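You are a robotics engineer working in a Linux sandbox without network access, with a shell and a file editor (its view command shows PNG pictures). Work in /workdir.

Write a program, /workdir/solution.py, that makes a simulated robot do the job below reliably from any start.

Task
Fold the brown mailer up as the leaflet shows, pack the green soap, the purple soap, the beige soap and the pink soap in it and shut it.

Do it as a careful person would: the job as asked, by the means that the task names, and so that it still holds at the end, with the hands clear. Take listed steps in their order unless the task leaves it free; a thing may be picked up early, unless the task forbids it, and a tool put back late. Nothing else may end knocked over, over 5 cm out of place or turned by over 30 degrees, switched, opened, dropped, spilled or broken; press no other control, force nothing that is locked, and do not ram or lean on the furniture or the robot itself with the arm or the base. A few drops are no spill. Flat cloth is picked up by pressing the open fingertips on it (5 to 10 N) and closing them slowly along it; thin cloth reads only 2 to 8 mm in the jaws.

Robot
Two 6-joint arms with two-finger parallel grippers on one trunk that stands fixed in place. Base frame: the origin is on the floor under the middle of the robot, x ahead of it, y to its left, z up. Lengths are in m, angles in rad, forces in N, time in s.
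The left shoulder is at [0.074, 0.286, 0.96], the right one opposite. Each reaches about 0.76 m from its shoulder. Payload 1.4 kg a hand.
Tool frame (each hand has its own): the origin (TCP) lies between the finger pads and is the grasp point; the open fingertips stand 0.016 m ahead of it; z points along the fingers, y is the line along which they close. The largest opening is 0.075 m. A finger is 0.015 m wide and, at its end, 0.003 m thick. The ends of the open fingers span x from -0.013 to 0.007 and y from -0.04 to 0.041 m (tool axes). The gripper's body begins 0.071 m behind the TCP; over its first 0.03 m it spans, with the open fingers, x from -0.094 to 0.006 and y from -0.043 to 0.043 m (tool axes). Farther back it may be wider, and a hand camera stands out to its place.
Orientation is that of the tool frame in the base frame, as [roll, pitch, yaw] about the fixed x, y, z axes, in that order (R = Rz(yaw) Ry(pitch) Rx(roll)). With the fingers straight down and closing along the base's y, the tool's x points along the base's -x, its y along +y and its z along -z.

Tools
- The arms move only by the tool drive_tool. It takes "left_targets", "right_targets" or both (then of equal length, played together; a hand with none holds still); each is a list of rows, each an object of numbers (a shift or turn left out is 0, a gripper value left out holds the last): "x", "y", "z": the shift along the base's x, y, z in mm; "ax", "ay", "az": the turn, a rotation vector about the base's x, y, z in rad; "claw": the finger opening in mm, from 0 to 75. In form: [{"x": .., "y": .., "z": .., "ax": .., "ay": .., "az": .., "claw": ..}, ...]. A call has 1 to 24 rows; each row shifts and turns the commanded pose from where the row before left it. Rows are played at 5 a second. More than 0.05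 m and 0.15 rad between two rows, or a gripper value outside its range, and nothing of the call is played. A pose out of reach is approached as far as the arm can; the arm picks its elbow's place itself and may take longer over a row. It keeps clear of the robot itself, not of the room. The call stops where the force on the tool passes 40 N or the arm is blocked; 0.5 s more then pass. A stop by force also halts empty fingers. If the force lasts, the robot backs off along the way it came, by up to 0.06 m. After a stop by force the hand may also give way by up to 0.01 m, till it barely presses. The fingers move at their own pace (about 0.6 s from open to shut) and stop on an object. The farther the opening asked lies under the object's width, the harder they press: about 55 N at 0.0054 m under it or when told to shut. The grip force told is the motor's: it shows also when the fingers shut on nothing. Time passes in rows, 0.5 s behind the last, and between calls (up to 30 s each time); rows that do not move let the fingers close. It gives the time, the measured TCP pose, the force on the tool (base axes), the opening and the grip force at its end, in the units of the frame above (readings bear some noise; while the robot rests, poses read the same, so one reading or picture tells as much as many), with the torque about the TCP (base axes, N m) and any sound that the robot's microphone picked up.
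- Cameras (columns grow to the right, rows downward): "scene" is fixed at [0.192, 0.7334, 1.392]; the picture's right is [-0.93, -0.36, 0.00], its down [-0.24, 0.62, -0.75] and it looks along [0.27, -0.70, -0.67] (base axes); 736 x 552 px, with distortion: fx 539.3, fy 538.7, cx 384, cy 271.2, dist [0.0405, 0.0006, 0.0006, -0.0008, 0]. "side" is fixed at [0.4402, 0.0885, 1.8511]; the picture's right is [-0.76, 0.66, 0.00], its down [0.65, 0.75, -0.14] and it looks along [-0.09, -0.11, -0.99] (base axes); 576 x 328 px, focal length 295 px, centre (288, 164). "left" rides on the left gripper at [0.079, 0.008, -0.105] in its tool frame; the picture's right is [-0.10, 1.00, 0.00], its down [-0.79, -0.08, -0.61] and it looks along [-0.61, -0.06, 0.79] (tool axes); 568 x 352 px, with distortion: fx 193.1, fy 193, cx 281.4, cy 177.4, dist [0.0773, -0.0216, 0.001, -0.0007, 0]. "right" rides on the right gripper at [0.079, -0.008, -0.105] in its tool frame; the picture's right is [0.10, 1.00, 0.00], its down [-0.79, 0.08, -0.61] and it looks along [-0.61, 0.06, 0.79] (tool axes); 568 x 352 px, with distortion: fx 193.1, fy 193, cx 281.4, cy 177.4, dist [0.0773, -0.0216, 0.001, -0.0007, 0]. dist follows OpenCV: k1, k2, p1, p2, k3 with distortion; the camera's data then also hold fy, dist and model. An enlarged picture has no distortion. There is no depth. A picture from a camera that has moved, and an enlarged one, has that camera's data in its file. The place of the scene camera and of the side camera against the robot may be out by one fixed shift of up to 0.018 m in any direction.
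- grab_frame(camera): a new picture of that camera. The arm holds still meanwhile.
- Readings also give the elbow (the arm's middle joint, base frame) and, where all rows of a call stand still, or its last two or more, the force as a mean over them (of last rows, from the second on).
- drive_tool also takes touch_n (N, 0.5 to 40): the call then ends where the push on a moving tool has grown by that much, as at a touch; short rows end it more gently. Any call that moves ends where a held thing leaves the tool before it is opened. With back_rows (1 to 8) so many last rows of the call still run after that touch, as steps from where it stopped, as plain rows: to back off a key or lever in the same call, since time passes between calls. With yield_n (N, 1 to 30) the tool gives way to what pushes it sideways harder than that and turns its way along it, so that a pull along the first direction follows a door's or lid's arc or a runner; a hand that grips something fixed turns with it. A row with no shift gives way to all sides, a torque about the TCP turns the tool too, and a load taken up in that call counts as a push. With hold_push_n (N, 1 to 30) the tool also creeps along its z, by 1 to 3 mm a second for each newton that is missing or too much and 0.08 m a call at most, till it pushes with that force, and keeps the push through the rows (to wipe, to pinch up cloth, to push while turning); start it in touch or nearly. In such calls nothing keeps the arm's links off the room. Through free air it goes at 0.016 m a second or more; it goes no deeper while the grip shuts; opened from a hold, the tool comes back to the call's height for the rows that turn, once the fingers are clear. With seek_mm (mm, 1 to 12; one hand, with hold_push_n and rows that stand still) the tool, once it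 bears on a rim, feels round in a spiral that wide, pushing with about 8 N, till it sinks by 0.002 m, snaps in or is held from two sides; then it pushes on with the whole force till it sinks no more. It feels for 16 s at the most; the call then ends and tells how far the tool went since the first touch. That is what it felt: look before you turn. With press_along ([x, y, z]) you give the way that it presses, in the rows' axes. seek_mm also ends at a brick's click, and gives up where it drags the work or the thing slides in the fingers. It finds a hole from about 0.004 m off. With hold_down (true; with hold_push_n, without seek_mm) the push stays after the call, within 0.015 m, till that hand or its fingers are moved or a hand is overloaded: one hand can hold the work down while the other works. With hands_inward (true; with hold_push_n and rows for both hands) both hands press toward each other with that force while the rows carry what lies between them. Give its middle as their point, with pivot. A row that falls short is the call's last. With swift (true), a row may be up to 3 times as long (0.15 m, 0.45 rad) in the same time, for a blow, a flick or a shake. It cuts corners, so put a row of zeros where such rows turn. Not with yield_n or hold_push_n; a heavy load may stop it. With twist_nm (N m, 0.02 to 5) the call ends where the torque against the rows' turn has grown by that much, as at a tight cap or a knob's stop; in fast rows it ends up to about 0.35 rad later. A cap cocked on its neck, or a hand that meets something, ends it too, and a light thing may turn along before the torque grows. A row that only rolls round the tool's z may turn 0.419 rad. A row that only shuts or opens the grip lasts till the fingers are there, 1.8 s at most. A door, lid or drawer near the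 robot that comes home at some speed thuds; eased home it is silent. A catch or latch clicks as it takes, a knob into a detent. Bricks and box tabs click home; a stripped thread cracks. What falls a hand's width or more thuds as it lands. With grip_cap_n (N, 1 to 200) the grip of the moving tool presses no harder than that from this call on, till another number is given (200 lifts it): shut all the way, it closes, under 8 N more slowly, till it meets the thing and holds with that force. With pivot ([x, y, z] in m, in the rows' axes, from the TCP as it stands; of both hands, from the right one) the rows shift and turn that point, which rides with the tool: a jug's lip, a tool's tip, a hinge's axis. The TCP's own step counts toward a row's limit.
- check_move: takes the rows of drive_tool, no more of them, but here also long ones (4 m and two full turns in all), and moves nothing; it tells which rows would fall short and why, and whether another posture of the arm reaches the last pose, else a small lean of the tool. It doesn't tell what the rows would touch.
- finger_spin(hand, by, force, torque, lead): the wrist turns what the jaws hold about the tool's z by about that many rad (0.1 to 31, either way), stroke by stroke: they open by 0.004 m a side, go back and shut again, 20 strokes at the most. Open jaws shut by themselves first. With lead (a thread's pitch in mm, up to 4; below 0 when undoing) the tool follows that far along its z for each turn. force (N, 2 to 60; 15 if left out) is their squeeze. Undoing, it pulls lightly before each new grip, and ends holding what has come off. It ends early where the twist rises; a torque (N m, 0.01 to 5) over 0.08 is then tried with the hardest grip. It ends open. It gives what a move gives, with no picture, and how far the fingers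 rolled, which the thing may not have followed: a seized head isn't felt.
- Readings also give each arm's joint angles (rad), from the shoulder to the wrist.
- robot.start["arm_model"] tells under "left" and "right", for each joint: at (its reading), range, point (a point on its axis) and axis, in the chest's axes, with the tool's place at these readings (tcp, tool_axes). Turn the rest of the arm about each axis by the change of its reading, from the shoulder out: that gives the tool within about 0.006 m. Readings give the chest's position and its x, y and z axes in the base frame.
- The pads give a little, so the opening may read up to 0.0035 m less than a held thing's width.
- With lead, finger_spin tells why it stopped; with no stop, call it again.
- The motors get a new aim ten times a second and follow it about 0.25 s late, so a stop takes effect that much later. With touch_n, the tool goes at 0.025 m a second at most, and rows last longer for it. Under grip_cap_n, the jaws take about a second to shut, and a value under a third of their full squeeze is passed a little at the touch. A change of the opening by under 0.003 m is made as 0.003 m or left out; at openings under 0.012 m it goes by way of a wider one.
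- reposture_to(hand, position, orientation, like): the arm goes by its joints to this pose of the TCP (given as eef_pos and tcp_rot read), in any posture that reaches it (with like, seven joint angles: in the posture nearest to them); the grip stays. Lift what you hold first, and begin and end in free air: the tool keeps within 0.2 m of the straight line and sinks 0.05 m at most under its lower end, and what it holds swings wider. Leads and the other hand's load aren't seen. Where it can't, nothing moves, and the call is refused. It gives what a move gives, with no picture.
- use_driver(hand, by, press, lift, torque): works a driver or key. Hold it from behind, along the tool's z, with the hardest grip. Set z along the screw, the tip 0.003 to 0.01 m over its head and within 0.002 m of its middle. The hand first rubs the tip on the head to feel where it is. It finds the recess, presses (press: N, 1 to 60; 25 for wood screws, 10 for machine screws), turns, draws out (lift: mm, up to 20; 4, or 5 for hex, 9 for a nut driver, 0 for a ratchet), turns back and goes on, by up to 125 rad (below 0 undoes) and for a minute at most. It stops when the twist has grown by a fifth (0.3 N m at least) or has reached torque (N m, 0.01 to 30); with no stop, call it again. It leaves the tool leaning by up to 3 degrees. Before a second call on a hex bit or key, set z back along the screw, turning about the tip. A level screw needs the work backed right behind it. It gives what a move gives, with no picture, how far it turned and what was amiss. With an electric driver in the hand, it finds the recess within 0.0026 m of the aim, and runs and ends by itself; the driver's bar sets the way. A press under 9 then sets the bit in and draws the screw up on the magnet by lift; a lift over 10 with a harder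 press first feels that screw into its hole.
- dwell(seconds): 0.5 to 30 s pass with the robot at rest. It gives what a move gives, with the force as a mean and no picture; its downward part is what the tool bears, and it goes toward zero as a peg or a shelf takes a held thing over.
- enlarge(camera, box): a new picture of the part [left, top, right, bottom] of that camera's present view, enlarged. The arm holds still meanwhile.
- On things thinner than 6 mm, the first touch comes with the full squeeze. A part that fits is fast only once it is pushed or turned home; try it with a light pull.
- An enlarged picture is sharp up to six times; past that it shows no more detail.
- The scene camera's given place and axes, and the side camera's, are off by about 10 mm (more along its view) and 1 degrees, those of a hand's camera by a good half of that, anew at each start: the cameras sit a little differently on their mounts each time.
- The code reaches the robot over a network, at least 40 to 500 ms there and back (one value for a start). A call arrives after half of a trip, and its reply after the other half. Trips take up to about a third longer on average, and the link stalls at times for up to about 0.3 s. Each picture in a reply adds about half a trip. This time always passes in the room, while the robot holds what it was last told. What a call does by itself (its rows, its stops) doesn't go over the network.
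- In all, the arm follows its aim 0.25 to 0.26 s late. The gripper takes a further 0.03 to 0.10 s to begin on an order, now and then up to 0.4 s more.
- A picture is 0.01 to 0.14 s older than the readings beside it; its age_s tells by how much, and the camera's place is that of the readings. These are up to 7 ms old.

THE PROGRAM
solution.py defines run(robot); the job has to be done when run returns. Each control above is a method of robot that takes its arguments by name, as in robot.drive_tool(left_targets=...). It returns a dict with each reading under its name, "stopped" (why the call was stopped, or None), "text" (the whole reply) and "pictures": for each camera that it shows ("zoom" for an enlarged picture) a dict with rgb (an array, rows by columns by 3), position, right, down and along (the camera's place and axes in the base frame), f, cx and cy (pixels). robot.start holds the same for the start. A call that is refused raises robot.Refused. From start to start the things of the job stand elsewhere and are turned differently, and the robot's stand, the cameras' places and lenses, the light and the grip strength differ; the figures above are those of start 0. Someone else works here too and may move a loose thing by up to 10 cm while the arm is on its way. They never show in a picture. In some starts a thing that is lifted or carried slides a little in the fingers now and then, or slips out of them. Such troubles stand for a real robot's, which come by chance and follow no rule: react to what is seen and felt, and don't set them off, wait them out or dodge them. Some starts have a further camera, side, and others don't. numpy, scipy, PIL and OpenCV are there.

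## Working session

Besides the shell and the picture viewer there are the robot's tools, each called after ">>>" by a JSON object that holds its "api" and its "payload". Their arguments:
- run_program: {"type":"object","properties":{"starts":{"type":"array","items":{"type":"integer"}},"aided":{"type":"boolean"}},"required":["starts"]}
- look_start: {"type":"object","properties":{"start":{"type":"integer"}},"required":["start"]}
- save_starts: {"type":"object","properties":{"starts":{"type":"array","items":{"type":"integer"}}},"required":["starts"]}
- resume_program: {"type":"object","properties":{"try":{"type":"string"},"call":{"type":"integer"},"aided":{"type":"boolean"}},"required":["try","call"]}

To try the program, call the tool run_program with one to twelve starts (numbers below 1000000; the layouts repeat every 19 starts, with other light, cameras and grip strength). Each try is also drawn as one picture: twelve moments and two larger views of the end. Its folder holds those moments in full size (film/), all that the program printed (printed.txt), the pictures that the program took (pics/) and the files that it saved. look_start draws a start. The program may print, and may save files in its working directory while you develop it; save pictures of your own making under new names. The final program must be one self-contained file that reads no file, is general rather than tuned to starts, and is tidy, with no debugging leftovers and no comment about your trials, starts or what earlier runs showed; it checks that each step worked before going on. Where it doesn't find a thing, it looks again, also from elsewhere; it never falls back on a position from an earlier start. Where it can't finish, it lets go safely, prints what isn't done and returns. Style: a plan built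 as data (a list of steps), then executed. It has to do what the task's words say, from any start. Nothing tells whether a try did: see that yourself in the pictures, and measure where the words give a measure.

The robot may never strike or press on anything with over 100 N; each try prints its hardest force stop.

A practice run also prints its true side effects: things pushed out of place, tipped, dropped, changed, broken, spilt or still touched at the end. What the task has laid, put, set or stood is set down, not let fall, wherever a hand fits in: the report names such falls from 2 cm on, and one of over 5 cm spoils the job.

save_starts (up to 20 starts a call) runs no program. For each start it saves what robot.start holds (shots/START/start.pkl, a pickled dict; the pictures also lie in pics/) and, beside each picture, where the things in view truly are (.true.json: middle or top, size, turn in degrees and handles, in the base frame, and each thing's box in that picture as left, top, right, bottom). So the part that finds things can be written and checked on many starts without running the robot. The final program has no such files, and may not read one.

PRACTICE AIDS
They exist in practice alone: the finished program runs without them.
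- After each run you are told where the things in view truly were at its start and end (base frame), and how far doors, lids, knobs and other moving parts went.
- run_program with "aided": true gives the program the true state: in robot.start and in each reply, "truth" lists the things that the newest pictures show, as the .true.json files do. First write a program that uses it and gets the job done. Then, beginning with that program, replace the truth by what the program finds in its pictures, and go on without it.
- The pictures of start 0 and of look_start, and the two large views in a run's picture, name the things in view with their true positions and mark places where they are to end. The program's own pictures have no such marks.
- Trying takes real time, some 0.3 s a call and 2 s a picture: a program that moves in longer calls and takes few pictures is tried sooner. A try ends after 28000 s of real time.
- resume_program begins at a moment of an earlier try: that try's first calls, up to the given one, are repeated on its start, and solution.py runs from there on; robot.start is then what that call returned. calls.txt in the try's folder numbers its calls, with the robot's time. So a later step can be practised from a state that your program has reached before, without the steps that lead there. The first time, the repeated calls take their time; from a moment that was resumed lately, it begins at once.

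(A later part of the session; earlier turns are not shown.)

```bash
cd /workdir; cat dev/bench.py dev/plan.py
```

```text
# ---------------------------------------------------------------- choosing hands and postures

TURNS = np.array([rot(EZ * way) @ rot(EY * tilt) @ rot(EZ * roll) @ axes(-EZ, -EX)
                  for tilt in np.arange(0, 73, 12) * DEG
                  for way in np.arange(0, 360 if tilt else 1, 22.5) * DEG
                  for roll in np.arange(0, 360, 22.5) * DEG])
SIDE_OF = {"left": 1, "right": -1}
PARKED = {hand: frame(axes([0.25, 0.1 * side, -1], -EX), (0.34, 0.47 * side, 0.96)) for hand, side in SIDE_OF.items()}
LINE_OF_SIGHT, WATCH_OPENING = unit([-0.34, 0, 1]), 70 * MM
VIEWPOINTS = np.array([(0.25, 0.55, -0.8), (0.5, 0.4, -0.75), (0, 0.75, -0.65)])
TRUNK_ROOM = 27 * MM
TIP_MIDDLE = np.array([0.5, 0, 16]) * MM
GRIP_LEAVE, GRIP_OPENING, CARD_GRIP, HOLDING_PUSH = 42 * MM, 16 * MM, 200, 12


def finger_corners(depth):
    """Corners of the shut fingers, at their end and depth behind it, from the middle of their end."""
    return np.array([[x, side * (1.65 * MM + 0.176 * d), -d] for d in (0, depth)
                     for x in (5.5 * MM, -5.5 * MM - 0.92 * d) for side in (1, -1)])


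def finger_reach(turns, way, depth):
    """How far the last stretch of the shut fingers reaches along the way, beyond the middle of their end."""
    return (np.swapaxes(turns @ finger_corners(depth).T, -1, -2) * way[..., None, :]).sum(-1).max(-1)


def touching(turns, point, way, depth=0):
    """Tool poses whose shut fingers end at the point and reach just as far along the way as it lies."""
    return frame(turns, point - turns @ TIP_MIDDLE - way * finger_reach(turns, way, depth)[..., None])


def straddling(across, inward, most, step=5):
    """Turns of a hand that closes along across, with its fingers within an angle of inward."""
    return np.array([rot(across * lean) @ axes(inward, np.cross(across, inward) * flip)
                     for lean in np.arange(-most, most + 1, step) * DEG for flip in (1, -1)])


def without(cloud, points, radius=0.02):
    return cloud[cKDTree(np.reshape(points, (-1, 3))).query(cloud)[0] > radius]


class Stroke(NamedTuple):
    """A motion of one hand that can be made with the hand turned in many ways."""

    course: Callable    # turns -> the key poses, from the one that it waits in, and how well each turn suits
    turns: np.ndarray
    scenes: list        # for each key pose, the points of the mailer that are to be kept clear of
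    openings: list
    about: object = None
    press: float = 0    # how hard the hand bears down
    alone: int = 0      # how many key poses are passed before the other hand comes
    takes: object = NOTHING     # the middle of the loose thing that it picks up


class Job(NamedTuple):
    """Something to be done by the best of several strokes, while the other hand may have a job that holds the mailer."""

    strokes: list
    perform: Callable   # takes the choice
    bends: tuple = ()   # the creases that it may change
    hold: object = None


class Choice(NamedTuple):
    score: float
    arm: Arm
    stroke: Stroke
    turn: np.ndarray

    def poses(self):
        return np.array(self.stroke.course(self.turn)[0])

    def cloud(self, first=0):
        arm, poses, openings = self.arm, self.poses()[first:], self.stroke.openings[first:]
        return arm_cloud(arm, np.array([*poses, arm.placed(arm.strained(arm.solve(poses[-1]), self.stroke.press))]), [*openings, openings[-1]])


class Way(NamedTuple):
    score: float
    job: Job
    work: Choice
    hold: Choice


class Bench(Driver):
    """Both arms at the table, with what is known of the things on it."""

    def __init__(self, robot):
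        super().__init__(robot)
        self.tracker = Tracker(self.arms)
        self.fixed, self.tray, self.edge = NOTHING, None, None
        self.soaps, self.lifted, self.packed = dict.fromkeys(SOAP_TINTS), set(), set()
        self.clicks = dict.fromkeys(SIDES, 0)
        self.squeezed = None    # the side whose rolled wall was last felt between the fingers
        self.swung = set()      # the creases that may have changed since the last survey
        self.caution = 1        # the share of their usual margins that the hands keep from things
        self.tried = {hand: [] for hand in HANDS}   # the postures in which this step was tried

    @property
    def things(self):
        """Points on all that is on the table besides the mailer and what is in it."""
        loose = [apply(pose, SOAP_SKIN[::3]) for name, pose in self.soaps.items() if pose is not None and name not in self.packed]
        if self.tray is not None and all(pose is None for pose in self.soaps.values()):
            loose = [thinned(MAP[self.tray], 10 * MM) + 0.025 * EZ]
        return np.vstack([self.fixed, *loose])

    def sight(self, arm):
        return Sight(arm, self.shoot(arm), self.other(arm))

    def look(self, arm):
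        """Check on the mailer with one camera, shortly before that hand touches it."""
        sight = self.sight(arm)
        before = apply(inv(self.tracker.box()) @ arm.pose(), TIP)
        self.tracker.update([sight])
        if self.tracker.share < 0.35 or norm(apply(inv(self.tracker.box()) @ arm.pose(), TIP) - before) > 0.02:
            raise Trouble("the mailer isn't where it was")
        return sight

    def watching(self, target, way, distance):
        """The stroke that holds the hand's camera where it sees the target along this way."""
        cloud = self.mailer_cloud()

        def course(turns):
            rays = turns @ LINE_OF_SIGHT
            pose = frame(turns, target - distance * rays - turns @ MOUNTS["left"][:3, 3])
            room = cKDTree(cloud).query(apply(pose, TIP), distance_upper_bound=0.07)[0]
            return [pose] * 2, 12 * (rays @ way - 1) + 2 * (turns[..., 0] @ EZ) - 10 * distance + 2 - 9 * (room < 0.06)
        return Stroke(course, TURNS, [cloud] * 2, [WATCH_OPENING] * 2)

    def watch(self, arms, target, way, distance=0.28):
        """Of these arms, take the one that gets there best to where it sees the target; gives that arm."""
        strokes = [self.watching(target, unit(way), distance + more) for more in (0, 0.06)]
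        choices = [self.best(arm, strokes, self.body(self.other(arm)) if self.other(arm).holds else NOTHING) for arm in arms if not arm.load]
        choice = max(filter(None, choices), key=lambda choice: choice.score, default=None)
        if choice and norm(choice.poses()[0][:3, 3] - choice.arm.aim[:3, 3]) > 0.02:
            self.travel(choice.arm, choice.poses()[0], WATCH_OPENING)
        return choice.arm if choice else arms[0]

    def watch_mailer(self, arm, way):
        cloud = self.mailer_cloud()
        return self.watch([arm], (cloud.min(0) + cloud.max(0)) / 2, way * [1, -SIDE_OF[arm.hand], 1])

    def make_out(self, arms):
        """Look at the mailer with these hands' cameras, from other sides if it isn't made out."""
        for way, least in zip(VIEWPOINTS, (0.84, 0.8, 0.7)):
            for arm in sorted(arms, key=lambda arm: norm(arm.aim[:3, 3] - self.tracker.box()[:3, 3])):
                self.watch_mailer(arm, way)
            if self.tracker.update([self.sight(arm) for arm in arms], sorted(self.swung), least):
                return
            self.swung.update([BASE, *np.nonzero(self.tracker.folds > 10 * DEG)[0]])
            self.tracker.doubt(10 * MM, self.swung, 4 * DEG)
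        raise Trouble("the mailer can't be made out")

    def survey(self):
        self.let_go()
        self.make_out(list(self.arms.values()))
        self.swung.clear()
        self.tracker.rivals = []

    def mailer_cloud(self, folds=None):
        return BLANK.cloud(self.tracker.frames(folds))

    def swept(self, stroke):
        """Where the mailer's panels go in a stroke."""
        return np.vstack([NOTHING, without(thinned(np.vstack(stroke.scenes), 4 * MM), self.mailer_cloud(), 8 * MM)])

    def body(self, arm):
        return arm_cloud(arm, np.array([arm.pose(), arm.placed(arm.order)]), arm.opening)

    def roomy(self, arm, stroke, poses, qs, some, clouds, other):
        """Those of some turns in which the stroke stays clear, and how clear. The robot itself goes by where the hands are told to be."""
        room = np.full(len(some), 2.5)
        for k, (opening, cloud) in enumerate(zip(stroke.openings, clouds)):
            if len(some):
                order = arm.strained(qs[k, some], stroke.press * (k > 0))
                room = np.minimum(room, trunk_gap(apply(chain(arm.hand, order)[0], shape(opening).hull)).min(1) / TRUNK_ROOM)
                room = np.minimum(room, clearance(arm, poses[k, some], opening, cloud) / self.caution)
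                if stroke.press and k == len(clouds) - 1:
                    room = np.minimum(room, clearance(arm, arm.placed(order), opening, other, floor=0))
                some, room = some[room >= 1], room[room >= 1]
        return some, room

    def best(self, arm, strokes, other=NOTHING):
        """The best way for this arm to make one of the strokes, clear of all things and the other arm's cloud."""
        found = None
        for stroke in strokes:
            poses, merit = stroke.course(stroke.turns)
            poses = np.array(poses)
            qs = arm.solve(poses)
            free = leeway(qs).min(0)
            score = merit + 2.5 * np.minimum(free, 0.3) - 0.1 * norm(qs[0] - arm.q)
            for q in self.tried[arm.hand]:
                score -= 0.7 * np.exp(-norm(qs[1] - q) ** 2 / 0.1)
            ranked = [i for i in np.argsort(-score) if free[i] > 0.07 and merit[i] > -5]
            things = without(self.things, stroke.takes, 0.036)
            clouds = [np.vstack([scene, things, NOTHING if k < stroke.alone else other]) for k, scene in enumerate(stroke.scenes)]
            for k in range(0, len(ranked), 64):
                some = np.array(ranked[k:k + 64])
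                if found and score[some[0]] + 1.5 < found.score:
                    break
                some, room = self.roomy(arm, stroke, poses, qs, some, clouds, other)
                for i, total in zip(some, score[some] + room - 1):
                    if not found or total > found.score:
                        found = Choice(total, arm, stroke, stroke.turns[i])
        return found

    def way_to(self, arm, goal, opening):
        return route(arm, goal, min(opening, arm.claw), np.vstack([self.mailer_cloud(), self.things]), self.body(self.other(arm)))

    def travel(self, arm, goal, opening):
        """Take the hand to the goal through free air; the other hand makes way if it has to."""
        try:
            way = self.way_to(arm, goal, opening)
        except Trouble:
            if self.other(arm).holds:
                raise
            self.park(self.other(arm))
            way = self.way_to(arm, goal, opening)
        arm.claw, before = min(opening, arm.claw), arm.q
        self.move(arm, way + way[-1:], pace=0.03, claws=[arm.claw] * len(way) + [opening])
        arm.learn_lags(before)

    def park(self, arm):
        self.move(arm, self.way_to(arm, PARKED[arm.hand], arm.claw), pace=0.035)

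    def clear_for(self, choice):
        """Take the other hand away, if it is idle and near the stroke."""
        other, busy = self.other(choice.arm), np.vstack([choice.cloud(), self.swept(choice.stroke)])
        if not other.holds and clearance(other, other.pose()[None], other.claw, busy, False)[0] < 0.03:
            self.park(other)

    def arrive(self, choice):
        """Bring the hand to where its stroke begins, by what its camera sees there."""
        arm = choice.arm
        self.travel(arm, choice.poses()[0], choice.stroke.openings[0])
        self.look(arm)
        self.move(arm, choice.poses()[0], settle=1, within=2 * MM)
        arm.lead = np.zeros(3)

    def let_go(self):
        """Take the hands that are at work away from it, the holding one last."""
        for arm in sorted(self.arms.values(), key=lambda arm: arm.holds):
            if arm.lead is not None:
                self.release(arm)

    def ease(self, arm):
        """Let the creases that the hand keeps bent spring back slowly; a sudden start would tip the mailer over."""
        (creases, rests), arm.bent, bent = arm.bent, None, self.tracker.folds.copy()
        grip = inv(self.tracker.frames()[creases[-1]]) @ arm.pose()
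        self.tracker.folds[creases] = rests
        self.tracker.doubt(3 * MM, creases)
        poses = [self.tracker.frames(folds)[creases[-1]] @ grip for folds in np.linspace(bent, self.tracker.folds, 6)[1:]]
        self.move(arm, poses, np.outer(np.linspace(0.9, 0.2, 5), arm.force), pace=0.008)

    def release(self, arm):
        """Stop pushing, open the fingers if they hold card, and draw them back."""
        if arm.bent:
            self.ease(arm)
        self.move(arm, arm.pose())
        if arm.opening > arm.claw + 0.5 * MM and not arm.load:
            self.set_claw(arm, arm.opening + GRIP_OPENING)
        self.leave(arm, backed(arm.aim, GRIP_LEAVE))

    def leave(self, arm, poses, **options):
        self.move(arm, poses, **options)
        arm.lead = arm.anchor = None
        self.tracker.doubt(2 * MM)

    def grasp(self, choice):
        """Close the hand on the card; the light mailer falls in with it."""
        arm = choice.arm
        self.arrive(choice)
        self.move(arm, choice.poses()[1], pace=0.008, settle=1)
        self.set_claw(arm, 0, grip_cap_n=CARD_GRIP)
        self.tracker.doubt(2 * MM)
        if not 0.6 * MM < arm.opening < 3.5 * MM:
            raise Trouble("the fingers missed the card")

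    def plan(self, job):
        """The best hand and posture for the job and for its hold, or None."""
        pairs, holds = [], job.hold.strokes if job.hold else []
        for arm in self.arms.values():
            for stroke in job.strokes:
                work = self.best(arm, [stroke])
                hold = work and holds and self.best(self.other(arm), holds, np.vstack([work.cloud(), self.swept(stroke)]))
                if work and holds and not hold:
                    fingers = shape(0).skin[shape(0).skin[:, 2] > -0.04]
                    hold = self.best(self.other(arm), holds, np.vstack([*apply(work.poses(), fingers), self.swept(stroke)]))
                    work = hold and self.best(arm, [stroke], hold.cloud(hold.stroke.alone))
                if work:
                    pairs.append(Way(work.score + (0.5 * hold.score if hold else 0), job, work, hold))
        return max(pairs, key=lambda way: way.score, default=None)

    def do(self, way):
        self.swung.update(way.job.bends)
        for choice in filter(None, (way.work, way.hold)):
            self.tried[choice.arm.hand].append(choice.arm.solve(choice.poses()[1]))
        if way.hold:
            self.swung.update(way.job.hold.bends)
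            self.clear_for(way.hold)
            way.job.hold.perform(way.hold)
            way.hold.arm.anchor = apply(way.hold.arm.reading, TIP)
        self.clear_for(way.work)
        way.job.perform(way.work)


# ---------------------------------------------------------------- the plan

SQUARE, ASKEW = np.array([0.41, 0.05, -90 * DEG]), np.array([0.42, 0.08, -35 * DEG])
PACKING = np.array([0.42, 0.08, -45 * DEG])


class Step(NamedTuple):
    what: str
    done: Callable      # these two take the packer
    act: Callable
    tries: int = 5


def folding(name, least, station, *jobs, tries=5):
    """The step that works a crease till it rests at the angle least."""
    return Step(f"folding the {name}", lambda packer: packer.angle(name) >= least,
                lambda packer: packer.fold(station, *(functools.partial(job, packer, name) for job in jobs)), tries)


def raise_handle(packer):
    """The flat blank can only be dragged; a raised wall or ear lets the hands turn it, too."""
    jobs = [(job, name) for name in RIMS for job in (Packer.front_wall if "wall" in name else Packer.back_ear, Packer.pinch)]
    packer.fold(None, *(functools.partial(job, packer, name) for job, name in jobs))


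def creasing(side):
    return Step(f"creasing the top of the {side} wall", lambda packer: packer.angle(f"{side} wall top") + packer.angle(f"{side} inner wall") > 45,
                lambda packer: packer.fold(SQUARE + (0, 0, SIDES[side] * 8 * DEG), lambda: packer.iron(side)))


def rolling(side):
    return Step(f"rolling the {side} wall in", lambda packer: packer.rolled(side),
                lambda packer: packer.fold(SQUARE, lambda: packer.seat(side) or packer.roll(side)), 7)


def packing(name):
    return Step(f"packing the {name}", lambda packer: name in packer.packed, lambda packer: packer.pack(PACKING, name), 8)


PLAN = [
    Step("finding the mailer", lambda packer: packer.tray is not None, Packer.explore, 2),
    Step("raising a panel to hold the blank by", Packer.handles, raise_handle, 12),
    folding("front wall", 81, SQUARE, Packer.front_wall, Packer.pinch, tries=8),
    folding("right back ear", 66, SQUARE, Packer.back_ear, Packer.pinch, tries=8),
    folding("left back ear", 66, SQUARE, Packer.back_ear, Packer.pinch, tries=8),
    folding("back wall", 38, SQUARE, Packer.back_wall, Packer.held_back_wall),
    folding("right front ear", 62, SQUARE, Packer.front_ear),
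    folding("left front ear", 62, SQUARE, Packer.front_ear),
    folding("right outer wall", 35, SQUARE, Packer.outer_wall),
    folding("left outer wall", 35, SQUARE, Packer.outer_wall),
    creasing("right"),
    rolling("right"),
    creasing("left"),
    rolling("left"),
    *map(packing, SOAP_TINTS),
    folding("right wing", 78, SQUARE, Packer.wing),
    folding("left wing", 78, SQUARE, Packer.wing),
    folding("tuck flap", 55, SQUARE, Packer.flap),
    folding("lid", 38, ASKEW, Packer.lid),
    folding("lid", 85, ASKEW, Packer.tuck),
]


def carry_out(packer, step):
    """Try the step till it is seen to be done; after trouble, let go and look afresh."""
    shaken, packer.tried = False, {hand: [] for hand in HANDS}
    for _ in range(step.tries):
        try:
            if shaken:
                packer.recover()
            shaken = False
            if step.done(packer):
                return True
            step.act(packer)
        except (Trouble, packer.robot.Refused) as trouble:
            print(f"{step.what}: {trouble}")
            shaken = True
    return not shaken and step.done(packer)


def run(robot):
    packer = Packer(robot)
    undone = list(PLAN)
    while undone and carry_out(packer, undone[0]):
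        del undone[0]
    packer.retire()
    print("Not done: " + ", ".join(dict.fromkeys(step.what for step in undone)) if undone else "The mailer is packed and shut.")
```

```bash
cd /workdir; sed -n 205,250p dev/skills.py; cat dev/arm.py
```

```text
        place = np.array([x * MM, y * MM, HALF_CARD])

        def course(turns):
            pose = self.tracker.box() @ touching(turns, place, -EZ)
            feet = np.abs(place) + np.abs(turns[..., 1]) * WATCH_OPENING / 2
            return [shifted(backed(pose, 0.012), 0.012 * EZ), pose], np.where((feet[..., 0] < 0.08) & (feet[..., 1] < 0.1), -turns[..., 2, 2], -9)
        turns = np.vstack([straddling(rot(EZ * way) @ EX, -EZ, 45, 15) for way in np.arange(0, 180, 15) * DEG])
        cloud = self.mailer_cloud()
        return Stroke(course, turns, [cloud[cloud[:, 2] > TABLE + 4 * MM]] * 2, [WATCH_OPENING] * 2, None, press)

    def press(self, places, press=HOLDING_PUSH):
        """Hold the flat card down with the fingertips."""
        def perform(work):
            self.arrive(work)
            self.move(work.arm, work.poses()[1], pace=0.008)
            self.move(work.arm, shifted(work.arm.aim, self.land(work.arm) * EZ), -press * EZ)
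        return Job([self.pressing(x, y, press) for x, y in places], perform)

    def pushing(self, spot, states, merit=0):
        """The stroke that pushes a panel at the spot through these folds."""
        low = spot.low(self.tracker.frames())

        def course(turns):
            turns = self.tracker.box()[:3, :3] @ turns
            poses, square, sidelong = zip(*(spot.touched(self.tracker.frames(folds), turns) for folds in states))
            _, out, normal = spot.rim(self.tracker.frames(states[0]))
            back = 0.025 * unit(out * [1, 1, 0]) + 0.02 * EZ if low else -0.014 * normal - (0.008 + spot.depth / 2) * turns[..., 2]
            return [shifted(poses[0], back), *poses], merit + 2 - 3 * np.mean(sidelong, 0) - 9 * (np.min(square, 0) < spot.square)
        scenes = [without(self.mailer_cloud(folds), spot.rim(self.tracker.frames(folds))[0], spot.depth + 0.009) for folds in states]
        return Stroke(course, TURNS, scenes[:1] + scenes, [0] * (len(scenes) + 1), spot)

    def push(self, work, crease, states, rest, again=0):
        """Lead the pushing hand through these folds, and to the last one again while it falls short;
        tells whether it neither slipped off the panel nor stuck."""
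        spot = work.stroke.about
        for k, folds in enumerate([*states, *[states[-1]] * again], 1):
            frames = self.tracker.frames(folds)
            lever, normal = spot.lever(frames, crease), spot.rim(frames)[2]
            pose = spot.touched(frames, self.tracker.box()[:3, :3] @ work.turn)[0]
            miss = self.strive(work.arm, pose, normal * moments(rest, folds)[crease] / max(lever @ normal, 0.02), MOST_LEAD)
            if miss @ normal > 15 * MM or norm(miss) > 40 * MM:
                return False
            if k >= len(states) and miss @ normal > -MM:
                break
        return True



# ---------------------------------------------------------------- soft joints

STIFFNESS = np.array([80, 80, 80, 10, 10, 10.0])
FRICTION_LAG = np.array([7, 19, 18, 21, 15, 14]) * 1e-3
FLEX = np.array([0.2, 0.6, 0.6, 4.6, 2.7, 0.8]) * 1e-3
PLAY = np.array([3.1, 1.6, 1.1, 0.8, 1.5, 0.7]) * 1e-3
STAND, ZEROS, LEFTOVER, ERRORS = slice(0, 5), slice(5, 11), slice(11, 17), 17
ERROR_MEAN = np.r_[0, 0, 0, 0, -20, 0, 3, 5, -5, -4, -4, np.zeros(6)] * 1e-3
ERROR_SPREAD = np.r_[8, 4, 4, 5, 8, 8, 12, 10, 50, 20, 40, 0.8, 0.8, 0.8, 5, 5, 5] * 1e-3
TOOL_SHIFT = frame(p=(-0.5 * MM, 0, -1.4 * MM))
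MOST_LEAD = 20 * MM
ROW = ("x", "y", "z", "ax", "ay", "az", "claw")
MOUNTS = {"left": frame(rot([-0.495, -0.548, 1.601]), (0.079, 0.008, -0.1045)),
          "right": frame(rot([-0.533, -0.485, 1.415]), (0.079, -0.008, -0.1045))}


class Arm:
    """One arm: what it reads, what it was told, and where its hand truly is by the errors found so far."""

    def __init__(self, hand, reply):
        self.hand, self.errors, self.mount, self.card_tint = hand, ERROR_MEAN.copy(), MOUNTS[hand], None
        self.read(reply)
        self.told_mount = inv(self.reading) @ View(reply["pictures"][hand]).pose
        self.order, self.way, self.force = self.q, np.zeros(6), np.zeros(3)
        self.lag = {1: FRICTION_LAG.copy(), -1: FRICTION_LAG.copy()}
        self.claw, self.aim = self.opening, self.pose()
        self.lead = None        # while it is at work on something: how far it has to aim beyond where it is to be
        self.anchor = None      # while it holds the mailer: where its fingertips were at first
        self.bent = None        # while it keeps creases bent: those creases, and the angles at which they would rest
        self.load = None

    @property
    def holds(self):
        return self.anchor is not None

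    def read(self, reply):
        self.opening = reply[self.hand + "_gripper_width"]
        self.reads(frame(Rot.from_euler("xyz", reply[self.hand + "_tcp_rot"]).as_matrix(), reply[self.hand + "_eef_pos"]))

    def reads(self, pose):
        self.reading, self.q = pose, joints(self.hand, pose)

    def stand(self, errors):
        return shifted(about(SHOULDER[self.hand], [*errors[3:5], 0], 1), errors[:3])

    def placed(self, q, errors=None):
        """True hand poses for joint readings, without the give under load."""
        errors = self.errors if errors is None else errors
        return self.stand(errors) @ chain(self.hand, q + errors[ZEROS])[0] @ nudge(TOOL_SHIFT, errors[LEFTOVER])

    def solve(self, poses):
        nominal = inv(self.stand(self.errors)) @ poses @ inv(nudge(TOOL_SHIFT, self.errors[LEFTOVER]))
        return joints(self.hand, nominal) - self.errors[ZEROS]

    def give(self, q, order):
        load = weight(self.hand, q) - (order - q) * STIFFNESS
        return FLEX * load + PLAY * np.tanh(load / (STIFFNESS * 0.003))

    def pose(self):
        return self.placed(self.q + self.give(self.q, self.order))

    def lags(self, way):
        return np.where(way > 0, self.lag[1], self.lag[-1]) * way

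    def spring(self, q, force):
        return torques(self.hand, q, force) / STIFFNESS

    def strained(self, q, press):
        """The order that makes the hand bear down so hard at these joint angles."""
        return q + self.spring(q, -press * EZ)

    def orders(self, poses, forces):
        """Joint orders that lead through the poses with these pushes, ahead of the joints' friction."""
        held, out = self.q, []
        for goal, force in zip(self.solve(np.array(poses)), forces):
            spring = self.spring(goal, force)
            goal = goal - self.give(goal, goal + spring + self.lags(self.way))
            self.way = np.where(np.abs(goal - held) > 0.002, np.sign(goal - held), self.way)
            held = np.where((goal - held) * self.way > 0, goal, held)
            out.append(goal + spring + self.lags(self.way))
        self.aim, self.force = poses[-1], forces[-1]
        return out

    def correction(self):
        """An order that takes the hand the rest of the way to its aim."""
        goal = self.solve(self.aim) - self.give(self.q, self.order)
        short, spring = goal - self.q, self.spring(self.q, self.force)
        spent = self.order - self.q - spring
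        moving = np.abs(short) > 0.0012 * np.array([1, 1, 1, 1.5, 2, 4])
        self.way = np.where(moving, np.sign(short), self.way)
        lag = np.where(spent * self.way > 0.7 * FRICTION_LAG, spent, self.lags(self.way))
        return np.where(moving, goal + lag, self.q + 0.7 * spent) + spring

    def learn_lags(self, before):
        """Take the friction of the joints that have just moved through free air from how far they trail."""
        trail = np.clip((self.order - self.q) * self.way, 0.3 * FRICTION_LAG, 2.5 * FRICTION_LAG)
        for way, lag in self.lag.items():
            lag += np.where((self.way == way) & ((self.q - before) * way > 0.03), 0.5 * (trail - lag), 0)

    def miss(self):
        return apply(self.pose(), TIP) - apply(self.aim, TIP)

    def gave(self):
        """How far a holding hand has been pushed aside."""
        return (apply(self.reading, TIP) - self.anchor) * [1, 1, 0] if self.holds else np.zeros(3)

    def effort(self):
        """The push at the fingertips that the motors' effort stands for, friction included."""
        lever = self.spring(self.q, np.eye(3)).T
        return np.linalg.lstsq(lever / FRICTION_LAG[:, None], (self.order - self.q) / FRICTION_LAG, rcond=None)[0]


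def rows_for(arm, orders, claws):
    """The rows that take the arm through these orders, and the order toward which each one leads."""
    poses = chain(arm.hand, np.array([arm.order, *orders]))[0]
    steps = np.hstack([np.diff(poses[:, :3, 3], axis=0) / MM, rotvec(poses[1:, :3, :3] @ inv(poses[:-1])[:, :3, :3])])
    parts = 1 + np.maximum(norm(steps[:, :3]) / 49, norm(steps[:, 3:]) / 0.148).astype(int)
    toward = np.repeat(np.arange(len(orders)), parts)
    table = np.column_stack([steps / parts[:, None], np.divide(claws, MM)])
    return [dict(zip(ROW, row)) for row in table[toward].tolist()], toward


class Driver:
    """Moves the arms through the robot's tools."""

    def __init__(self, robot):
        self.robot, self.heard = robot, []
        self.arms = {hand: Arm(hand, robot.start) for hand in HANDS}

    def other(self, arm):
        return self.arms[OTHER[arm.hand]]

    def shoot(self, arm):
        view = View(self.call("grab_frame", camera=arm.hand)["pictures"][arm.hand])
        arm.reads(view.pose @ inv(arm.told_mount))
        return view

    def call(self, tool, **arguments):
        reply = getattr(self.robot, tool)(**arguments)
        self.heard += str(reply.get("heard", "")).replace(",", " ").split()
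        for arm in self.arms.values():
            if arm.hand + "_eef_pos" in reply:
                arm.read(reply)
        return reply

    def restart(self, stopped=None):
        """Make the arms' orders known again, where they stand; the hand that holds the mailer takes up its push again."""
        for arm in self.arms.values():
            here, order = arm.reading, arm.order
            self.call("reposture_to", hand=arm.hand, position=here[:3, 3].tolist(),
                      orientation=Rot.from_matrix(here[:3, :3]).as_euler("xyz").tolist())
            arm.order = joints(arm.hand, here)
            if arm.holds and arm is not stopped:
                self.call("drive_tool", **{arm.hand + "_targets": rows_for(arm, [order], [arm.claw])[0]})
                arm.order = order

    def play(self, arm, orders, claws, patience=2, **options):
        """Play a list of joint orders, each with its opening. Work on the card goes on after a harmless stop."""
        claws = np.clip(np.broadcast_to(claws, len(orders)), 0, 0.075)
        rows, toward = rows_for(arm, orders, claws)
        arm.order, arm.claw = orders[-1], claws[-1]
        for i in range(0, len(rows), 24):
            reply = self.call("drive_tool", **{arm.hand + "_targets": rows[i:i + 24]}, **options)
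            stop = reply["stopped"]
            if stop or "out of reach" in reply["text"]:
                self.restart(arm)
                if not patience or stop and (arm.lead is None or arm.load or "force" in stop):
                    arm.aim, arm.force = arm.pose(), np.zeros(3)
                    raise Trouble(stop or "the arm fell short")
                left = toward[i + int(row[1]) - 1:] if (row := re.search(r"row (\d+)", stop or "")) else toward[i + 24:]
                if len(left):
                    self.play(arm, orders[left[0]:], claws[left[0]:], patience - 1, **options)
                return

    def move(self, arm, poses, force=(0, 0, 0), pace=0.012, settle=0, within=MM, claws=None, **options):
        """Lead the hand through the poses, pace m a row, with its push and opening at the end or at each pose."""
        poses = [arm.aim] + list(np.reshape(poses, (-1, 4, 4)))
        forces = np.vstack([arm.force, np.broadcast_to(force, (len(poses) - 1, 3))])
        claws = np.r_[arm.claw, np.broadcast_to(arm.claw if claws is None else claws, len(poses) - 1)]
        rows = [max(norm(b[:3, 3] - a[:3, 3]) / pace, norm(rotvec(b[:3, :3] @ a[:3, :3].T)) / min(8 * pace, 0.13), 1e-3)
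                for a, b in zip(poses, poses[1:])]
        clock = np.r_[0, np.cumsum(np.max([rows, norm(np.diff(forces, axis=0)) / 8, np.abs(np.diff(claws)) / pace], 0))]
        at = np.interp(np.r_[np.linspace(0, clock[-1], int(clock[-1]) + 2)[1:], clock[-1]], clock, np.arange(len(poses)))
        legs = np.minimum(at.astype(int), len(poses) - 2)
        forces = forces[legs] + (at - legs)[:, None] * (forces[legs + 1] - forces[legs])
        orders = arm.orders([blend(poses[i], poses[i + 1], t - i) for i, t in zip(legs, at)], forces)
        self.play(arm, orders, np.interp(at, np.arange(len(poses)), claws), **options)
        self.settle(arm, settle, within)

    def settle(self, arm, times, within=MM):
        for _ in range(times):
            if norm(arm.miss()) > within and norm(arm.effort() - arm.force) < 14:
                self.play(arm, [arm.correction()] * 2, arm.claw)

    def strive(self, arm, poses, force, dip=0, **options):
        """Move against a load. What the hand then misses by is made up for in the next move: sideways, and down by up to dip."""
        poses = shifted(np.reshape(poses, (-1, 4, 4)), self.other(arm).gave())
        self.move(arm, shifted(poses, arm.lead), force, pace=0.008, **options)
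        miss = apply(arm.pose(), TIP) - apply(poses[-1], TIP)
        self.note(arm, f'miss{self.tracker.box()[:3, :3].T @ miss / MM} lead{self.tracker.box()[:3, :3].T @ arm.lead / MM}')
        arm.lead = np.clip(arm.lead - 0.6 * miss, (-MOST_LEAD, -MOST_LEAD, -dip), (MOST_LEAD, MOST_LEAD, 0))
        return miss

    def set_claw(self, arm, opening, **options):
        self.play(arm, [arm.order] * 3, opening, **options)
```

```bash
cd /workdir; cat dev/track.py dev/table.py
```

```text
# ---------------------------------------------------------------- finding the cameras, the hands and the mailer

def edge_search(image, uv, normals, reach, blur, hidden=None):
    """Along each normal, within reach pixels: where the image falls most steeply, and by how much."""
    most = np.ceil(np.max(reach)) + 1
    steps = np.arange(-most, most + 0.1, 0.5 if most < 10 else 1)
    grid = uv[:, None] + steps[:, None] * normals[:, None]
    fall = -np.gradient(sample(cv2.GaussianBlur(image, (0, 0), blur), grid), steps, axis=1) * (blur + 0.6)
    away = steps / np.reshape(reach, (-1, 1))
    fall *= np.where(np.abs(away) <= 1, 1 - 0.4 * away ** 2, 0)
    if hidden is not None:
        fall *= sample(hidden, grid) < 0.1
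    return peak(fall, steps)


def picture_normals(view, camera, points, tangents, outward):
    """The points' pixels, and there the unit normals of their edges, on the outward side."""
    uv = view.project(points, camera)
    along = view.project(points + tangents * MM, camera) - uv
    normals = unit(along[:, ::-1] * [1, -1])
    return uv, normals * np.sign((normals * (view.project(points + outward * MM, camera) - uv)).sum(1))[:, None]


def find_mount(nominal, shots):
    """The hand camera's pose in its tool frame, from the fingers' outlines in pictures at several openings."""
    z = np.r_[np.linspace(-36, 10, 24), 15]
    is_tip = np.tile(z > 14, 2)
    side, z = np.repeat([1, -1], len(z)), np.tile(z, 2)
    thickness = np.interp(z, PAD_Z, PAD_THICKNESS) * np.where(is_tip, 0.5, 1)
    mount, spread = nominal, np.array([0.005, 0.005, 0.01, 0.008, 0.008, 0.008])
    for reach in (22, 14, 8, 5, 4, 3, 3):
        seen = []
        for view, opening in shots:
            points = np.column_stack([6 + 0 * z, side * (opening / MM / 2 + thickness), z]) * MM
            slope = (np.interp(z + 1, PAD_Z, PAD_THICKNESS) - thickness) * side
            uv, normals = picture_normals(view, mount, points, np.column_stack([0 * z, slope, 1 + 0 * z]), side[:, None] * EY)
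            normals[is_tip] = unit(uv[is_tip] - view.project(points[is_tip] - [0, 0, 2 * MM], mount))
            darkness = -np.minimum(view.rgb.max(2), 2 * np.median(view.rgb[-25:, 200:360].max(2)) + 60)
            offset, strength = edge_search(darkness, uv, normals, np.where(is_tip, 2 * reach, reach), 0.7)
            good = (strength > 6) & (~is_tip | (reach < 10))
            seen.append((view, points[good], (uv + offset[:, None] * normals)[good], normals[good] * (1 + is_tip[good, None])))

        def misfit(d):
            off = [((view.project(p, nudge(nominal, d)) - uv) * n).sum(1) / (0.12 * reach) for view, p, uv, n in seen]
            return np.concatenate(off + [d / spread])
        begin = np.r_[(inv(nominal) @ mount)[:3, 3], rotvec((inv(nominal) @ mount)[:3, :3])]
        fit = least_squares(misfit, begin, loss="soft_l1" if reach > 6 else "cauchy", x_scale=0.003)
        mount = nudge(nominal, fit.x)
    return mount, np.sum(np.abs(fit.fun[:-6]) < 2.5) / len(z) / len(shots)


def tints(rgb):
    """For each pixel, how warm and how green its colour is, whatever its brightness."""
    sharp, soft = (np.log(cv2.GaussianBlur(rgb, (0, 0), blur) + 8) for blur in (0.7, 1.3))
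    return np.dstack([sharp[..., 0] - sharp[..., 2], soft @ np.float32([-0.5, 1, -0.5])])


class Sight:
    """A hand camera's picture, sorted into card, other things, and what the robot itself may hide."""

    def __init__(self, arm, view, other):
        self.arm, self.q, self.view, self.tints = arm, arm.q + arm.give(arm.q, arm.order), view, tints(view.rgb)
        self.brown = view.rgb[..., 0] - view.rgb[..., 2]
        self.hidden = np.ones_like(self.brown)
        self.hidden[3:-3, 3:-3] = 0
        own = np.vstack([shape(arm.opening).skin, apply(arm.load.held @ frame(rot(-EZ * arm.load.turn)), SOAP_SKIN) if arm.load else NOTHING])
        points = np.vstack([apply(arm.pose(), own[own[:, 2] > -0.095]), arm_cloud(other, other.pose()[None], other.opening)])
        local = apply(inv(self.camera()), points)
        for uv, depth in zip(view.pixels(local), local[:, 2]):
            if depth > 0.02:
                cv2.circle(self.hidden, (round(uv[0]), round(uv[1])), round(2 + 0.008 * view.focal[0] / depth), 1, -1)
        self.card_tint = self.warmest() if arm.card_tint is None else arm.card_tint
        warmer, greener = np.moveaxis(self.tints - np.float32(self.card_tint), -1, 0)
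        self.card = np.clip(1.5 + warmer / 0.28, 0, 1) * (np.abs(greener) < 0.11)

    def warmest(self):
        """The tint of the warm patches on the table, before it is known where the card lies."""
        tint, seen = from_above(self, self.tints)
        tint = tint[seen & (np.abs(MAP[..., :2] - (0.45, 0.15)) < (0.25, 0.4)).all(-1)]
        return np.median(tint[tint[:, 0] >= min(np.quantile(tint[:, 0], 0.2) + 0.33, tint[:, 0].max())], 0)

    def camera(self, errors=None):
        return self.arm.placed(self.q, errors) @ self.arm.mount

    def silhouette(self, frames, scale, camera=None):
        """The part of the picture, at this scale, that the mailer would fill."""
        local = inv(self.camera() if camera is None else camera) @ frames
        T = local[BLANK.rim_owner]
        points = turned(T[:, :3, :3], BLANK.rim) + T[:, :3, 3]
        mask = np.zeros((self.view.size[::-1] * scale).astype(int), np.uint8)
        for face in (-HALF_CARD, HALF_CARD) if scale > 1 else (0,):
            p = points + face * T[:, :3, 2]
            uv = np.round(((self.view.pixels(p) + 0.5) * scale - 0.5) * 16).astype(np.int32)
            for rim, ahead in zip(np.split(uv, BLANK.rim_ends), np.split(p[:, 2] > 0.015, BLANK.rim_ends)):
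                if ahead.sum() > 2:
                    cv2.fillPoly(mask, [rim[ahead]], 1, shift=4)
        return mask

    def gains(self, frames):
        """At half the scale, what it speaks for a model that it covers each pixel."""
        _, blobs = cv2.connectedComponents((self.card > 0.5).astype(np.uint8))
        own = np.isin(blobs, blobs[self.silhouette(frames, 1) > 0])
        gain = (self.card * (1 + 0.8 * own) - 1) * (1 - self.hidden)
        return 4 * cv2.resize(gain.astype(np.float32), None, fx=0.5, fy=0.5, interpolation=cv2.INTER_AREA)


class Tracker:
    """A Kalman filter over the errors of both arms, the mailer's place and its folds, fed with its silhouettes."""

    MAILER, PLACE, FOLDS = slice(2 * ERRORS, None), slice(2 * ERRORS, 2 * ERRORS + 3), slice(2 * ERRORS + 3, None)

    def __init__(self, arms):
        self.arms = arms
        self.state = np.r_[ERROR_MEAN, ERROR_MEAN, np.zeros(3 + len(BLANK.names))]
        self.cov = np.diag(np.r_[ERROR_SPREAD, ERROR_SPREAD, 0.03, 0.03, 0.1, np.zeros(len(BLANK.names))] ** 2)
        self.slots = {hand: np.arange(ERRORS) + i * ERRORS for i, hand in enumerate(HANDS)}
        self.last = {hand: arm.q for hand, arm in arms.items()}
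        self.locked = np.zeros(len(BLANK.names), bool)
        self.rivals = []        # other folds that the last job may have left
        self.adopt(self.state)

    def adopt(self, state):
        self.state, self.place, self.folds = state, state[self.PLACE], state[self.FOLDS]
        for hand, arm in self.arms.items():
            arm.errors = state[self.slots[hand][0]:self.slots[hand][-1] + 1]

    def box(self):
        return on_table(*self.place)

    def frames(self, folds=None):
        return BLANK.frames(self.box(), self.folds if folds is None else folds)

    def doubt(self, slid=0, creases=(), by=8 * DEG):
        """Allow for the mailer having slid and turned, and for these creases having changed."""
        spread = np.zeros(len(self.state))
        spread[self.PLACE] = slid, slid, 10 * slid
        spread[self.FOLDS][list(creases)] = by
        spread[self.FOLDS][self.locked] = 0
        self.cov = self.cov + np.diag(spread ** 2)

    def pin(self, creases, angles):
        """These creases are known to stand at these angles."""
        slots, self.folds[creases] = self.FOLDS.start + np.array(creases), angles
        self.cov[slots], self.cov[:, slots] = 0, 0

    def age(self, arm):
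        """What was left over of an arm's error fades as its posture changes."""
        kept = np.exp(-0.05 - norm(arm.q - self.last[arm.hand]) / 0.6)
        slots, self.last[arm.hand] = self.slots[arm.hand][LEFTOVER], arm.q
        self.state[slots] *= kept
        self.cov[slots] *= kept
        self.cov[:, slots] *= kept
        self.cov[slots, slots] += (1 - kept ** 2) * ERROR_SPREAD[LEFTOVER] ** 2

    def search(self, sights, swung):
        """The state in which the mailer, shifted and with its creases swung, best covers the card in the pictures.
        What is far from what was expected needs the more evidence, the surer that was."""
        expected, spread = self.state[self.MAILER].copy(), np.sqrt(np.abs(np.diag(self.cov)[self.MAILER]))
        spread = np.maximum(spread, np.r_[5 * MM, 5 * MM, np.full(len(spread) - 2, 2 * DEG)])
        seen = [(sight, sight.camera(), sight.gains(self.frames())) for sight in sights]
        wide, loose = ([], []) if swung is None else ([i for i in swung if not self.locked[i]], np.nonzero(~self.locked)[0])

        @functools.cache
        def worth(x):
            if x[3] and not LEAST_TILT < x[3] < x[3 + BACK] + LEAST_TILT:
                return -np.inf
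            frames = BLANK.frames(on_table(*x[:3]), np.array(x[3:]))
            covered = sum(gain[sight.silhouette(frames, 0.5, camera) > 0].sum() for sight, camera, gain in seen)
            return covered - 45 * np.log1p(((x - expected) / spread) ** 2).sum()

        def varied(x, i, values):
            return max((x[:i] + (value,) + x[i + 1:] for value in (x[i], *values)), key=worth)

        def polished(x, step, creases=()):
            for _ in range(4):
                begun = x
                for i in [0, 1, 2, *(3 + crease for crease in creases)]:
                    size = MM if i < 2 else 0.5 * DEG if i == 2 else DEG
                    x = varied(x, i, x[i] + step * size * np.array([-1, 1, -2, 2, -3, 3] if i < 3 else [-1, 1, -2, 2]))
                if x[:3] == begun[:3]:
                    break
            return x
        beam = sorted({polished(polished((*expected[:3], *folds), 16), 6) for folds in (expected[3:], *self.rivals)}, key=worth)
        for _ in wide[:4]:
            swings = {varied(x, 3 + i, np.arange(-36 * ("ear" in BLANK.names[i]), 170, 12) * DEG) for x in beam for i in wide} - set(beam)
            better = {polished(x, 5, wide) for x in sorted(swings, key=worth)[-4:]}
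            beam = sorted(better.union(beam), key=worth)[-3:]
        best = np.array(polished(polished(beam[-1], 3, loose), 1.5, loose))
        self.cov = self.cov + np.diag(np.r_[np.zeros(2 * ERRORS), np.minimum(np.abs(best - expected), 3 * spread)] ** 2)
        if not best[3]:
            self.pin([BASE], 0)
        return np.r_[self.state[:2 * ERRORS], best]

    def outline(self, sight):
        """The mailer's outline as the camera should see it: pixels, normals, and how each moves with the state."""
        arm, view, camera, frames = sight.arm, sight.view, sight.camera(), self.frames()
        own = np.tile(np.nonzero(~BLANK.at_root)[0], 2)
        owner = BLANK.owner[own]
        R = frames[owner, :3, :3]
        points, along = turned(R, BLANK.points[own]) + frames[owner, :3, 3], turned(R, np.cross(BLANK.normals[own], EZ))
        aside = np.cross(along, unit(camera[:3, 3] - points)) * np.repeat([1, -1], len(own) // 2)[:, None]
        broadside, aside = norm(aside), unit(aside)
        faces = R[:, :, 2] * np.sign((R[:, :, 2] * aside).sum(1))[:, None]
        points = points + HALF_CARD * np.where((BLANK.beyond[own] < 0)[:, None], faces, aside)
        uv, normals = picture_normals(view, camera, points, along, aside)
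        mask = sight.silhouette(frames, 2).astype(np.float32)
        keep = view.holds(uv) & (sample(sight.hidden, uv) < 0.1) & (broadside > 0.35)
        for beyond in (0.9, 2, 3.5):
            keep &= sample(mask, 2 * (uv + beyond * normals) + 0.5) < 0.5
        points, uv, normals, owner = points[keep], uv[keep], normals[keep], owner[keep]
        slope = np.column_stack([((view.project(points + 1e-5 * e, camera) - uv) * normals).sum(1) / 1e-5 for e in np.eye(3)])
        lines = np.hstack([slope, np.cross(points, slope)])
        H = np.zeros((len(points), len(self.state)))
        for slot, change in zip(self.slots[arm.hand], np.eye(ERRORS) * 1e-5):
            motion = sight.camera(arm.errors + change) @ inv(camera)
            H[:, slot] = -lines @ np.r_[motion[:3, 3], rotvec(motion[:3, :3])] / 1e-5
        H[:, self.PLACE] = np.column_stack([slope[:, :2], lines @ np.r_[np.cross(self.box()[:3, 3], EZ), EZ]])
        hinges, ways = BLANK.hinges(frames)
        H[:, self.FOLDS] = lines @ np.hstack([np.cross(hinges, ways), ways]).T * BLANK.carries.T[owner]
        return uv, normals, H

    def fit(self, sights, guess):
        """Suit the state to the outlines in the pictures; gives the share of them that is found where it should be."""
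        prior, prior_cov = self.state.copy(), self.cov
        self.adopt(guess)
        for most in (20, 12, 8, 5, 3, 3):
            rows = []
            for sight in sights:
                uv, normals, H = self.outline(sight)
                if len(uv):
                    reach = np.minimum(most, 3 + 3 * np.sqrt(np.abs(((H @ prior_cov) * H).sum(1))))
                    image = sight.brown if most < 5 else 20 * sight.card
                    offset, strength = edge_search(image, uv, normals, reach, 0.7 + most / 30, sight.hidden)
                    inner, outer = (sample(sight.card, uv + (offset + k)[:, None] * normals) for k in (-1.5, 3))
                    rows.append((H, offset, reach, (strength > 2.5) & (inner > 0.3) & (outer < 0.5)))
            if not rows:
                return 0.5
            H, offset, reach, found = map(np.concatenate, zip(*rows))
            wanted, change, noise = offset + H @ (self.state - prior), self.state - prior, 0.2 + reach / 8
            for slack in (3, 2, 1, 1):
                weights = found / (1 + ((wanted - H @ change) / noise / slack) ** 2) ** 2 / (3 * noise) ** 2
                cov = np.linalg.solve(np.eye(len(prior)) + prior_cov @ (H.T * weights) @ H, prior_cov)
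                change = cov @ (H.T * weights) @ wanted
            self.adopt(prior + change)
        self.cov = (cov + cov.T) / 2
        return (np.sum(found & (np.abs(wanted - H @ change) < 1.3)) + 5) / (len(found) + 10)

    def update(self, sights, swung=None, least=0.7):
        """Take in pictures, after these creases may have swung; tells whether the mailer was made out in them."""
        for sight in sights:
            self.age(sight.arm)
        state, cov = self.state.copy(), self.cov
        self.share = self.fit(sights, self.search(sights, swung))
        if self.share < least:
            self.adopt(state)
            self.cov = cov
            return False
        if self.folds[BASE] <= LEAST_TILT:
            self.pin([BASE], 0)
        for sight in sights:
            inside = cv2.erode(sight.silhouette(self.frames(), 1), np.ones((5, 5))) > sight.hidden
            if sight.arm.card_tint is None and inside.sum() > 500:
                sight.arm.card_tint = np.median(sight.tints[inside], 0)
        return True


# ---------------------------------------------------------------- finding the things on the table

MAP_CELL = 5 * MM
MAP = np.stack(np.meshgrid(np.arange(0.05, 0.95, MAP_CELL), np.arange(-0.6, 0.75, MAP_CELL), [TABLE], indexing="ij"), -1)[:, :, 0]
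LEAFLET_REACH, LEAFLET_LEAN = 0.21, 0.45
SOAP = np.array([52, 40, 20]) * MM
SOAP_BAND, ON_TRAY = 28 * MM, TABLE + 14 * MM
WHITE, TRAY_TINT = np.array([-0.37, 0]), np.array([-0.07, 0.12])
SOAP_TINTS = {"green soap": (0.18, 0.38), "purple soap": (-0.25, -0.29), "beige soap": (0.25, 0), "pink soap": (0.37, -0.27)}
PALEST, PALENESS = "beige soap", (0.45, 0.2)
ANYWHERE, NEARBY = np.array([[16, 16, 0, 0, 0, 900], [8, 8, 3, 0, 0, 100]]) * 1e-3


def box_skin(size, pitch):
    """Points on a box's faces, and the faces' normals there."""
    ticks = [(np.arange(count) + 0.5) / count - 0.5 for count in np.round(size / pitch).astype(int)]
    faces = [(np.stack(np.meshgrid(*ticks[:i], [side / 2], *ticks[i + 1:]), -1).reshape(-1, 3) * size, side * np.eye(3)[i])
             for i in range(3) for side in (1, -1)]
    return np.vstack([points for points, _ in faces]), np.vstack([normal + 0 * points for points, normal in faces])


SOAP_SKIN, SOAP_NORMALS = box_skin(SOAP, 4 * MM)


def from_above(sight, image):
    """A picture as it would lie on the table, and which cells of that map are in view."""
    uv = sight.view.project(MAP.reshape(-1, 3), sight.camera()).reshape(*MAP.shape[:2], 2)
    return sample(image, uv), sample(sight.hidden, uv) < 0.1


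def largest(mask):
    """The cells of the convex hull round the mask's largest patch."""
    count, patches, stats, _ = cv2.connectedComponentsWithStats(cv2.morphologyEx(mask.astype(np.uint8), cv2.MORPH_OPEN, np.ones((2, 2))))
    hull = np.zeros(mask.shape, np.uint8)
    if count > 1:
        cells = np.argwhere(patches == 1 + stats[1:, cv2.CC_STAT_AREA].argmax())
        cv2.fillConvexPoly(hull, cv2.convexHull(np.int32(cells[:, ::-1])), 1)
    return hull > 0


def rim_of(area):
    return thinned(MAP[area & ~ndimage.binary_erosion(area)], 8 * MM)


def best_cover(gain, inside, yaws):
    """The most gain on the map that a shape, told by the points inside it, can cover, and its x, y and yaw there."""
    around = np.stack(np.meshgrid(*[np.arange(-56, 57) * MAP_CELL] * 2, [0], indexing="ij"), -1)[:, :, 0]
    found = []
    for yaw in yaws:
        covered = cv2.filter2D(np.float32(gain), -1, np.float32(inside(around @ rot(EZ * yaw))), borderType=cv2.BORDER_CONSTANT)
        found.append((covered.max(), *MAP.reshape(-1, 3)[covered.argmax(), :2], yaw))
    return max(found)


def find_blank(sight):
    card, seen = from_above(sight, sight.card)
    return best_cover((2 * card - 1) * seen, lambda points: BLANK.panel_at(points) >= 0, np.arange(-270, 90, 4) * DEG)


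def find_leaflet(sights, edge):
    """Points on the leaning leaflet, from the straight line at which the table turns white."""
    gain = 0
    for light, seen in (from_above(sight, np.log(sight.view.rgb + 8)) for sight in sights):
        rise = (np.roll(light, -1, 0) - np.roll(light, 1, 0)).min(-1)
        gain += np.clip(rise, 0, 0.2) * ndimage.binary_erosion(seen) * (np.abs(MAP[..., 0] - edge - 0.42) < 0.13)
    _, *foot = best_cover(gain, lambda points: (np.abs(points[..., :2]) < (5 * MM, LEAFLET_REACH)).all(-1), np.arange(-36, 37, 2) * DEG)
    along = np.arange(-LEAFLET_REACH - 0.05, LEAFLET_REACH + 0.05, 0.01)
    return apply(on_table(*foot), [(LEAFLET_LEAN * up, y, up) for up in np.arange(0, 0.3, 0.012) for y in along])


def find_tray(sights):
    views = [from_above(sight, coloured(sight, TRAY_TINT)) for sight in sights]
    return largest(np.any([(green > 0.6) & seen for green, seen in views], 0))


def coloured(sight, tint, least=0.37):
    """How far each pixel has at least this share of the tint, which is reckoned from white."""
    way = unit(tint)
    along, aside = np.moveaxis((sight.tints - sight.card_tint - WHITE) @ [[way[0], -way[1]], [way[1], way[0]]], -1, 0)
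    return np.float32(np.clip(0.5 + np.minimum((along / norm(tint) - least) / 0.2, (0.05 + 0.35 * along - np.abs(aside)) / 0.04), 0, 1))


def soap_clues(sight, name):
    """Pairs of pictures: what each pixel speaks for a coloured end of this soap, and for its white band.
    The palest soap loses its colour in a bright light; on the tray it is known by having none of the others' colours."""
    if name == PALEST:
        tray = coloured(sight, TRAY_TINT)
        others = np.max([tray, *(coloured(sight, tint) for each, tint in SOAP_TINTS.items() if each != name)], 0)
        yield (np.where(largest(tray > 0.6), 0.7 - 2 * others, -0.2),) * 2
    for least in PALENESS:
        own = 2 * coloured(sight, SOAP_TINTS[name], least) - 1
        yield own, -0.7 * own


def fit_soap(sight, name, pose, spread):
    """The pose near this one in which the soap's ends and band suit the picture, and how well they do."""
    part = np.digitize(SOAP_SKIN[:, 0], [-SOAP_BAND / 2, SOAP_BAND / 2]) - 1
    for k, clues in enumerate(soap_clues(sight, name)):
        gains = np.float32(np.dstack(clues) * (1 - sight.hidden[..., None]))
        random, best = np.random.default_rng(0), np.zeros(6)
        for scale in (1, 0.6, 0.4, 0.25, 0.15, 0.1, 0.05):
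            tried = best + random.normal(size=(int(100 + 400 * scale), 6)) * spread * scale
            tried[0] = best
            T = np.float32(inv(sight.camera()) @ pose @ frame(rot(tried[:, 3:]), tried[:, :3]))
            points = apply(T, SOAP_SKIN)
            area = np.maximum(-(apply(frame(T[:, :3, :3]), SOAP_NORMALS) * points).sum(-1), 0) / np.maximum(points[..., 2], 0.02) ** 3
            suits = area * np.where(part, *np.moveaxis(sample(gains, sight.view.pixels(points)), -1, 0))
            i = np.argmax(suits.sum(1) / area.sum(1).mean() - 0.01 * ((tried / np.maximum(spread, 1e-9)) ** 2).sum(1))
            best = tried[i]
        one, band, other = np.bincount(part + 1, suits[i]) / np.maximum(np.bincount(part + 1, area[i]), 1e-9)
        if min(one, other) > 0.3 and band > -0.1:
            return nudge(pose, best), one + band + other - 0.25 * k
    return None, 0


def find_soap(sight, name, known, taken):
    """The soap's pose by this picture, or None: where it was known to be, else at a patch of its colour where no other soap is."""
    if known is not None and (pose := fit_soap(sight, name, known, NEARBY)[0]) is not None:
        return pose
    patches = coloured(sight, SOAP_TINTS[name], 0.3) * (1 - sight.hidden) > 0.7
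    _, _, stats, middles = cv2.connectedComponentsWithStats(np.uint8(patches))
    places = sight.view.on_level(middles, ON_TRAY, sight.camera())
    areas = stats[:, cv2.CC_STAT_AREA] * (norm(places - sight.camera()[:3, 3]) / sight.view.focal[0]) ** 2
    seeds = np.nonzero((areas > 1e-4) & (areas < 6e-3) & (norm(places - sight.camera()[:3, 3]) < 0.5))[0]
    found = [fit_soap(sight, name, frame(p=places[i]), ANYWHERE) for i in seeds[np.argsort(np.abs(np.log(areas[seeds] / 1e-3)))][:6]]
    found = [(pose, fit) for pose, fit in found if pose is not None and norm(taken - pose[:3, 3]).min() > 0.03]
    return max(found, key=lambda each: each[1], default=(None, 0))[0]
```

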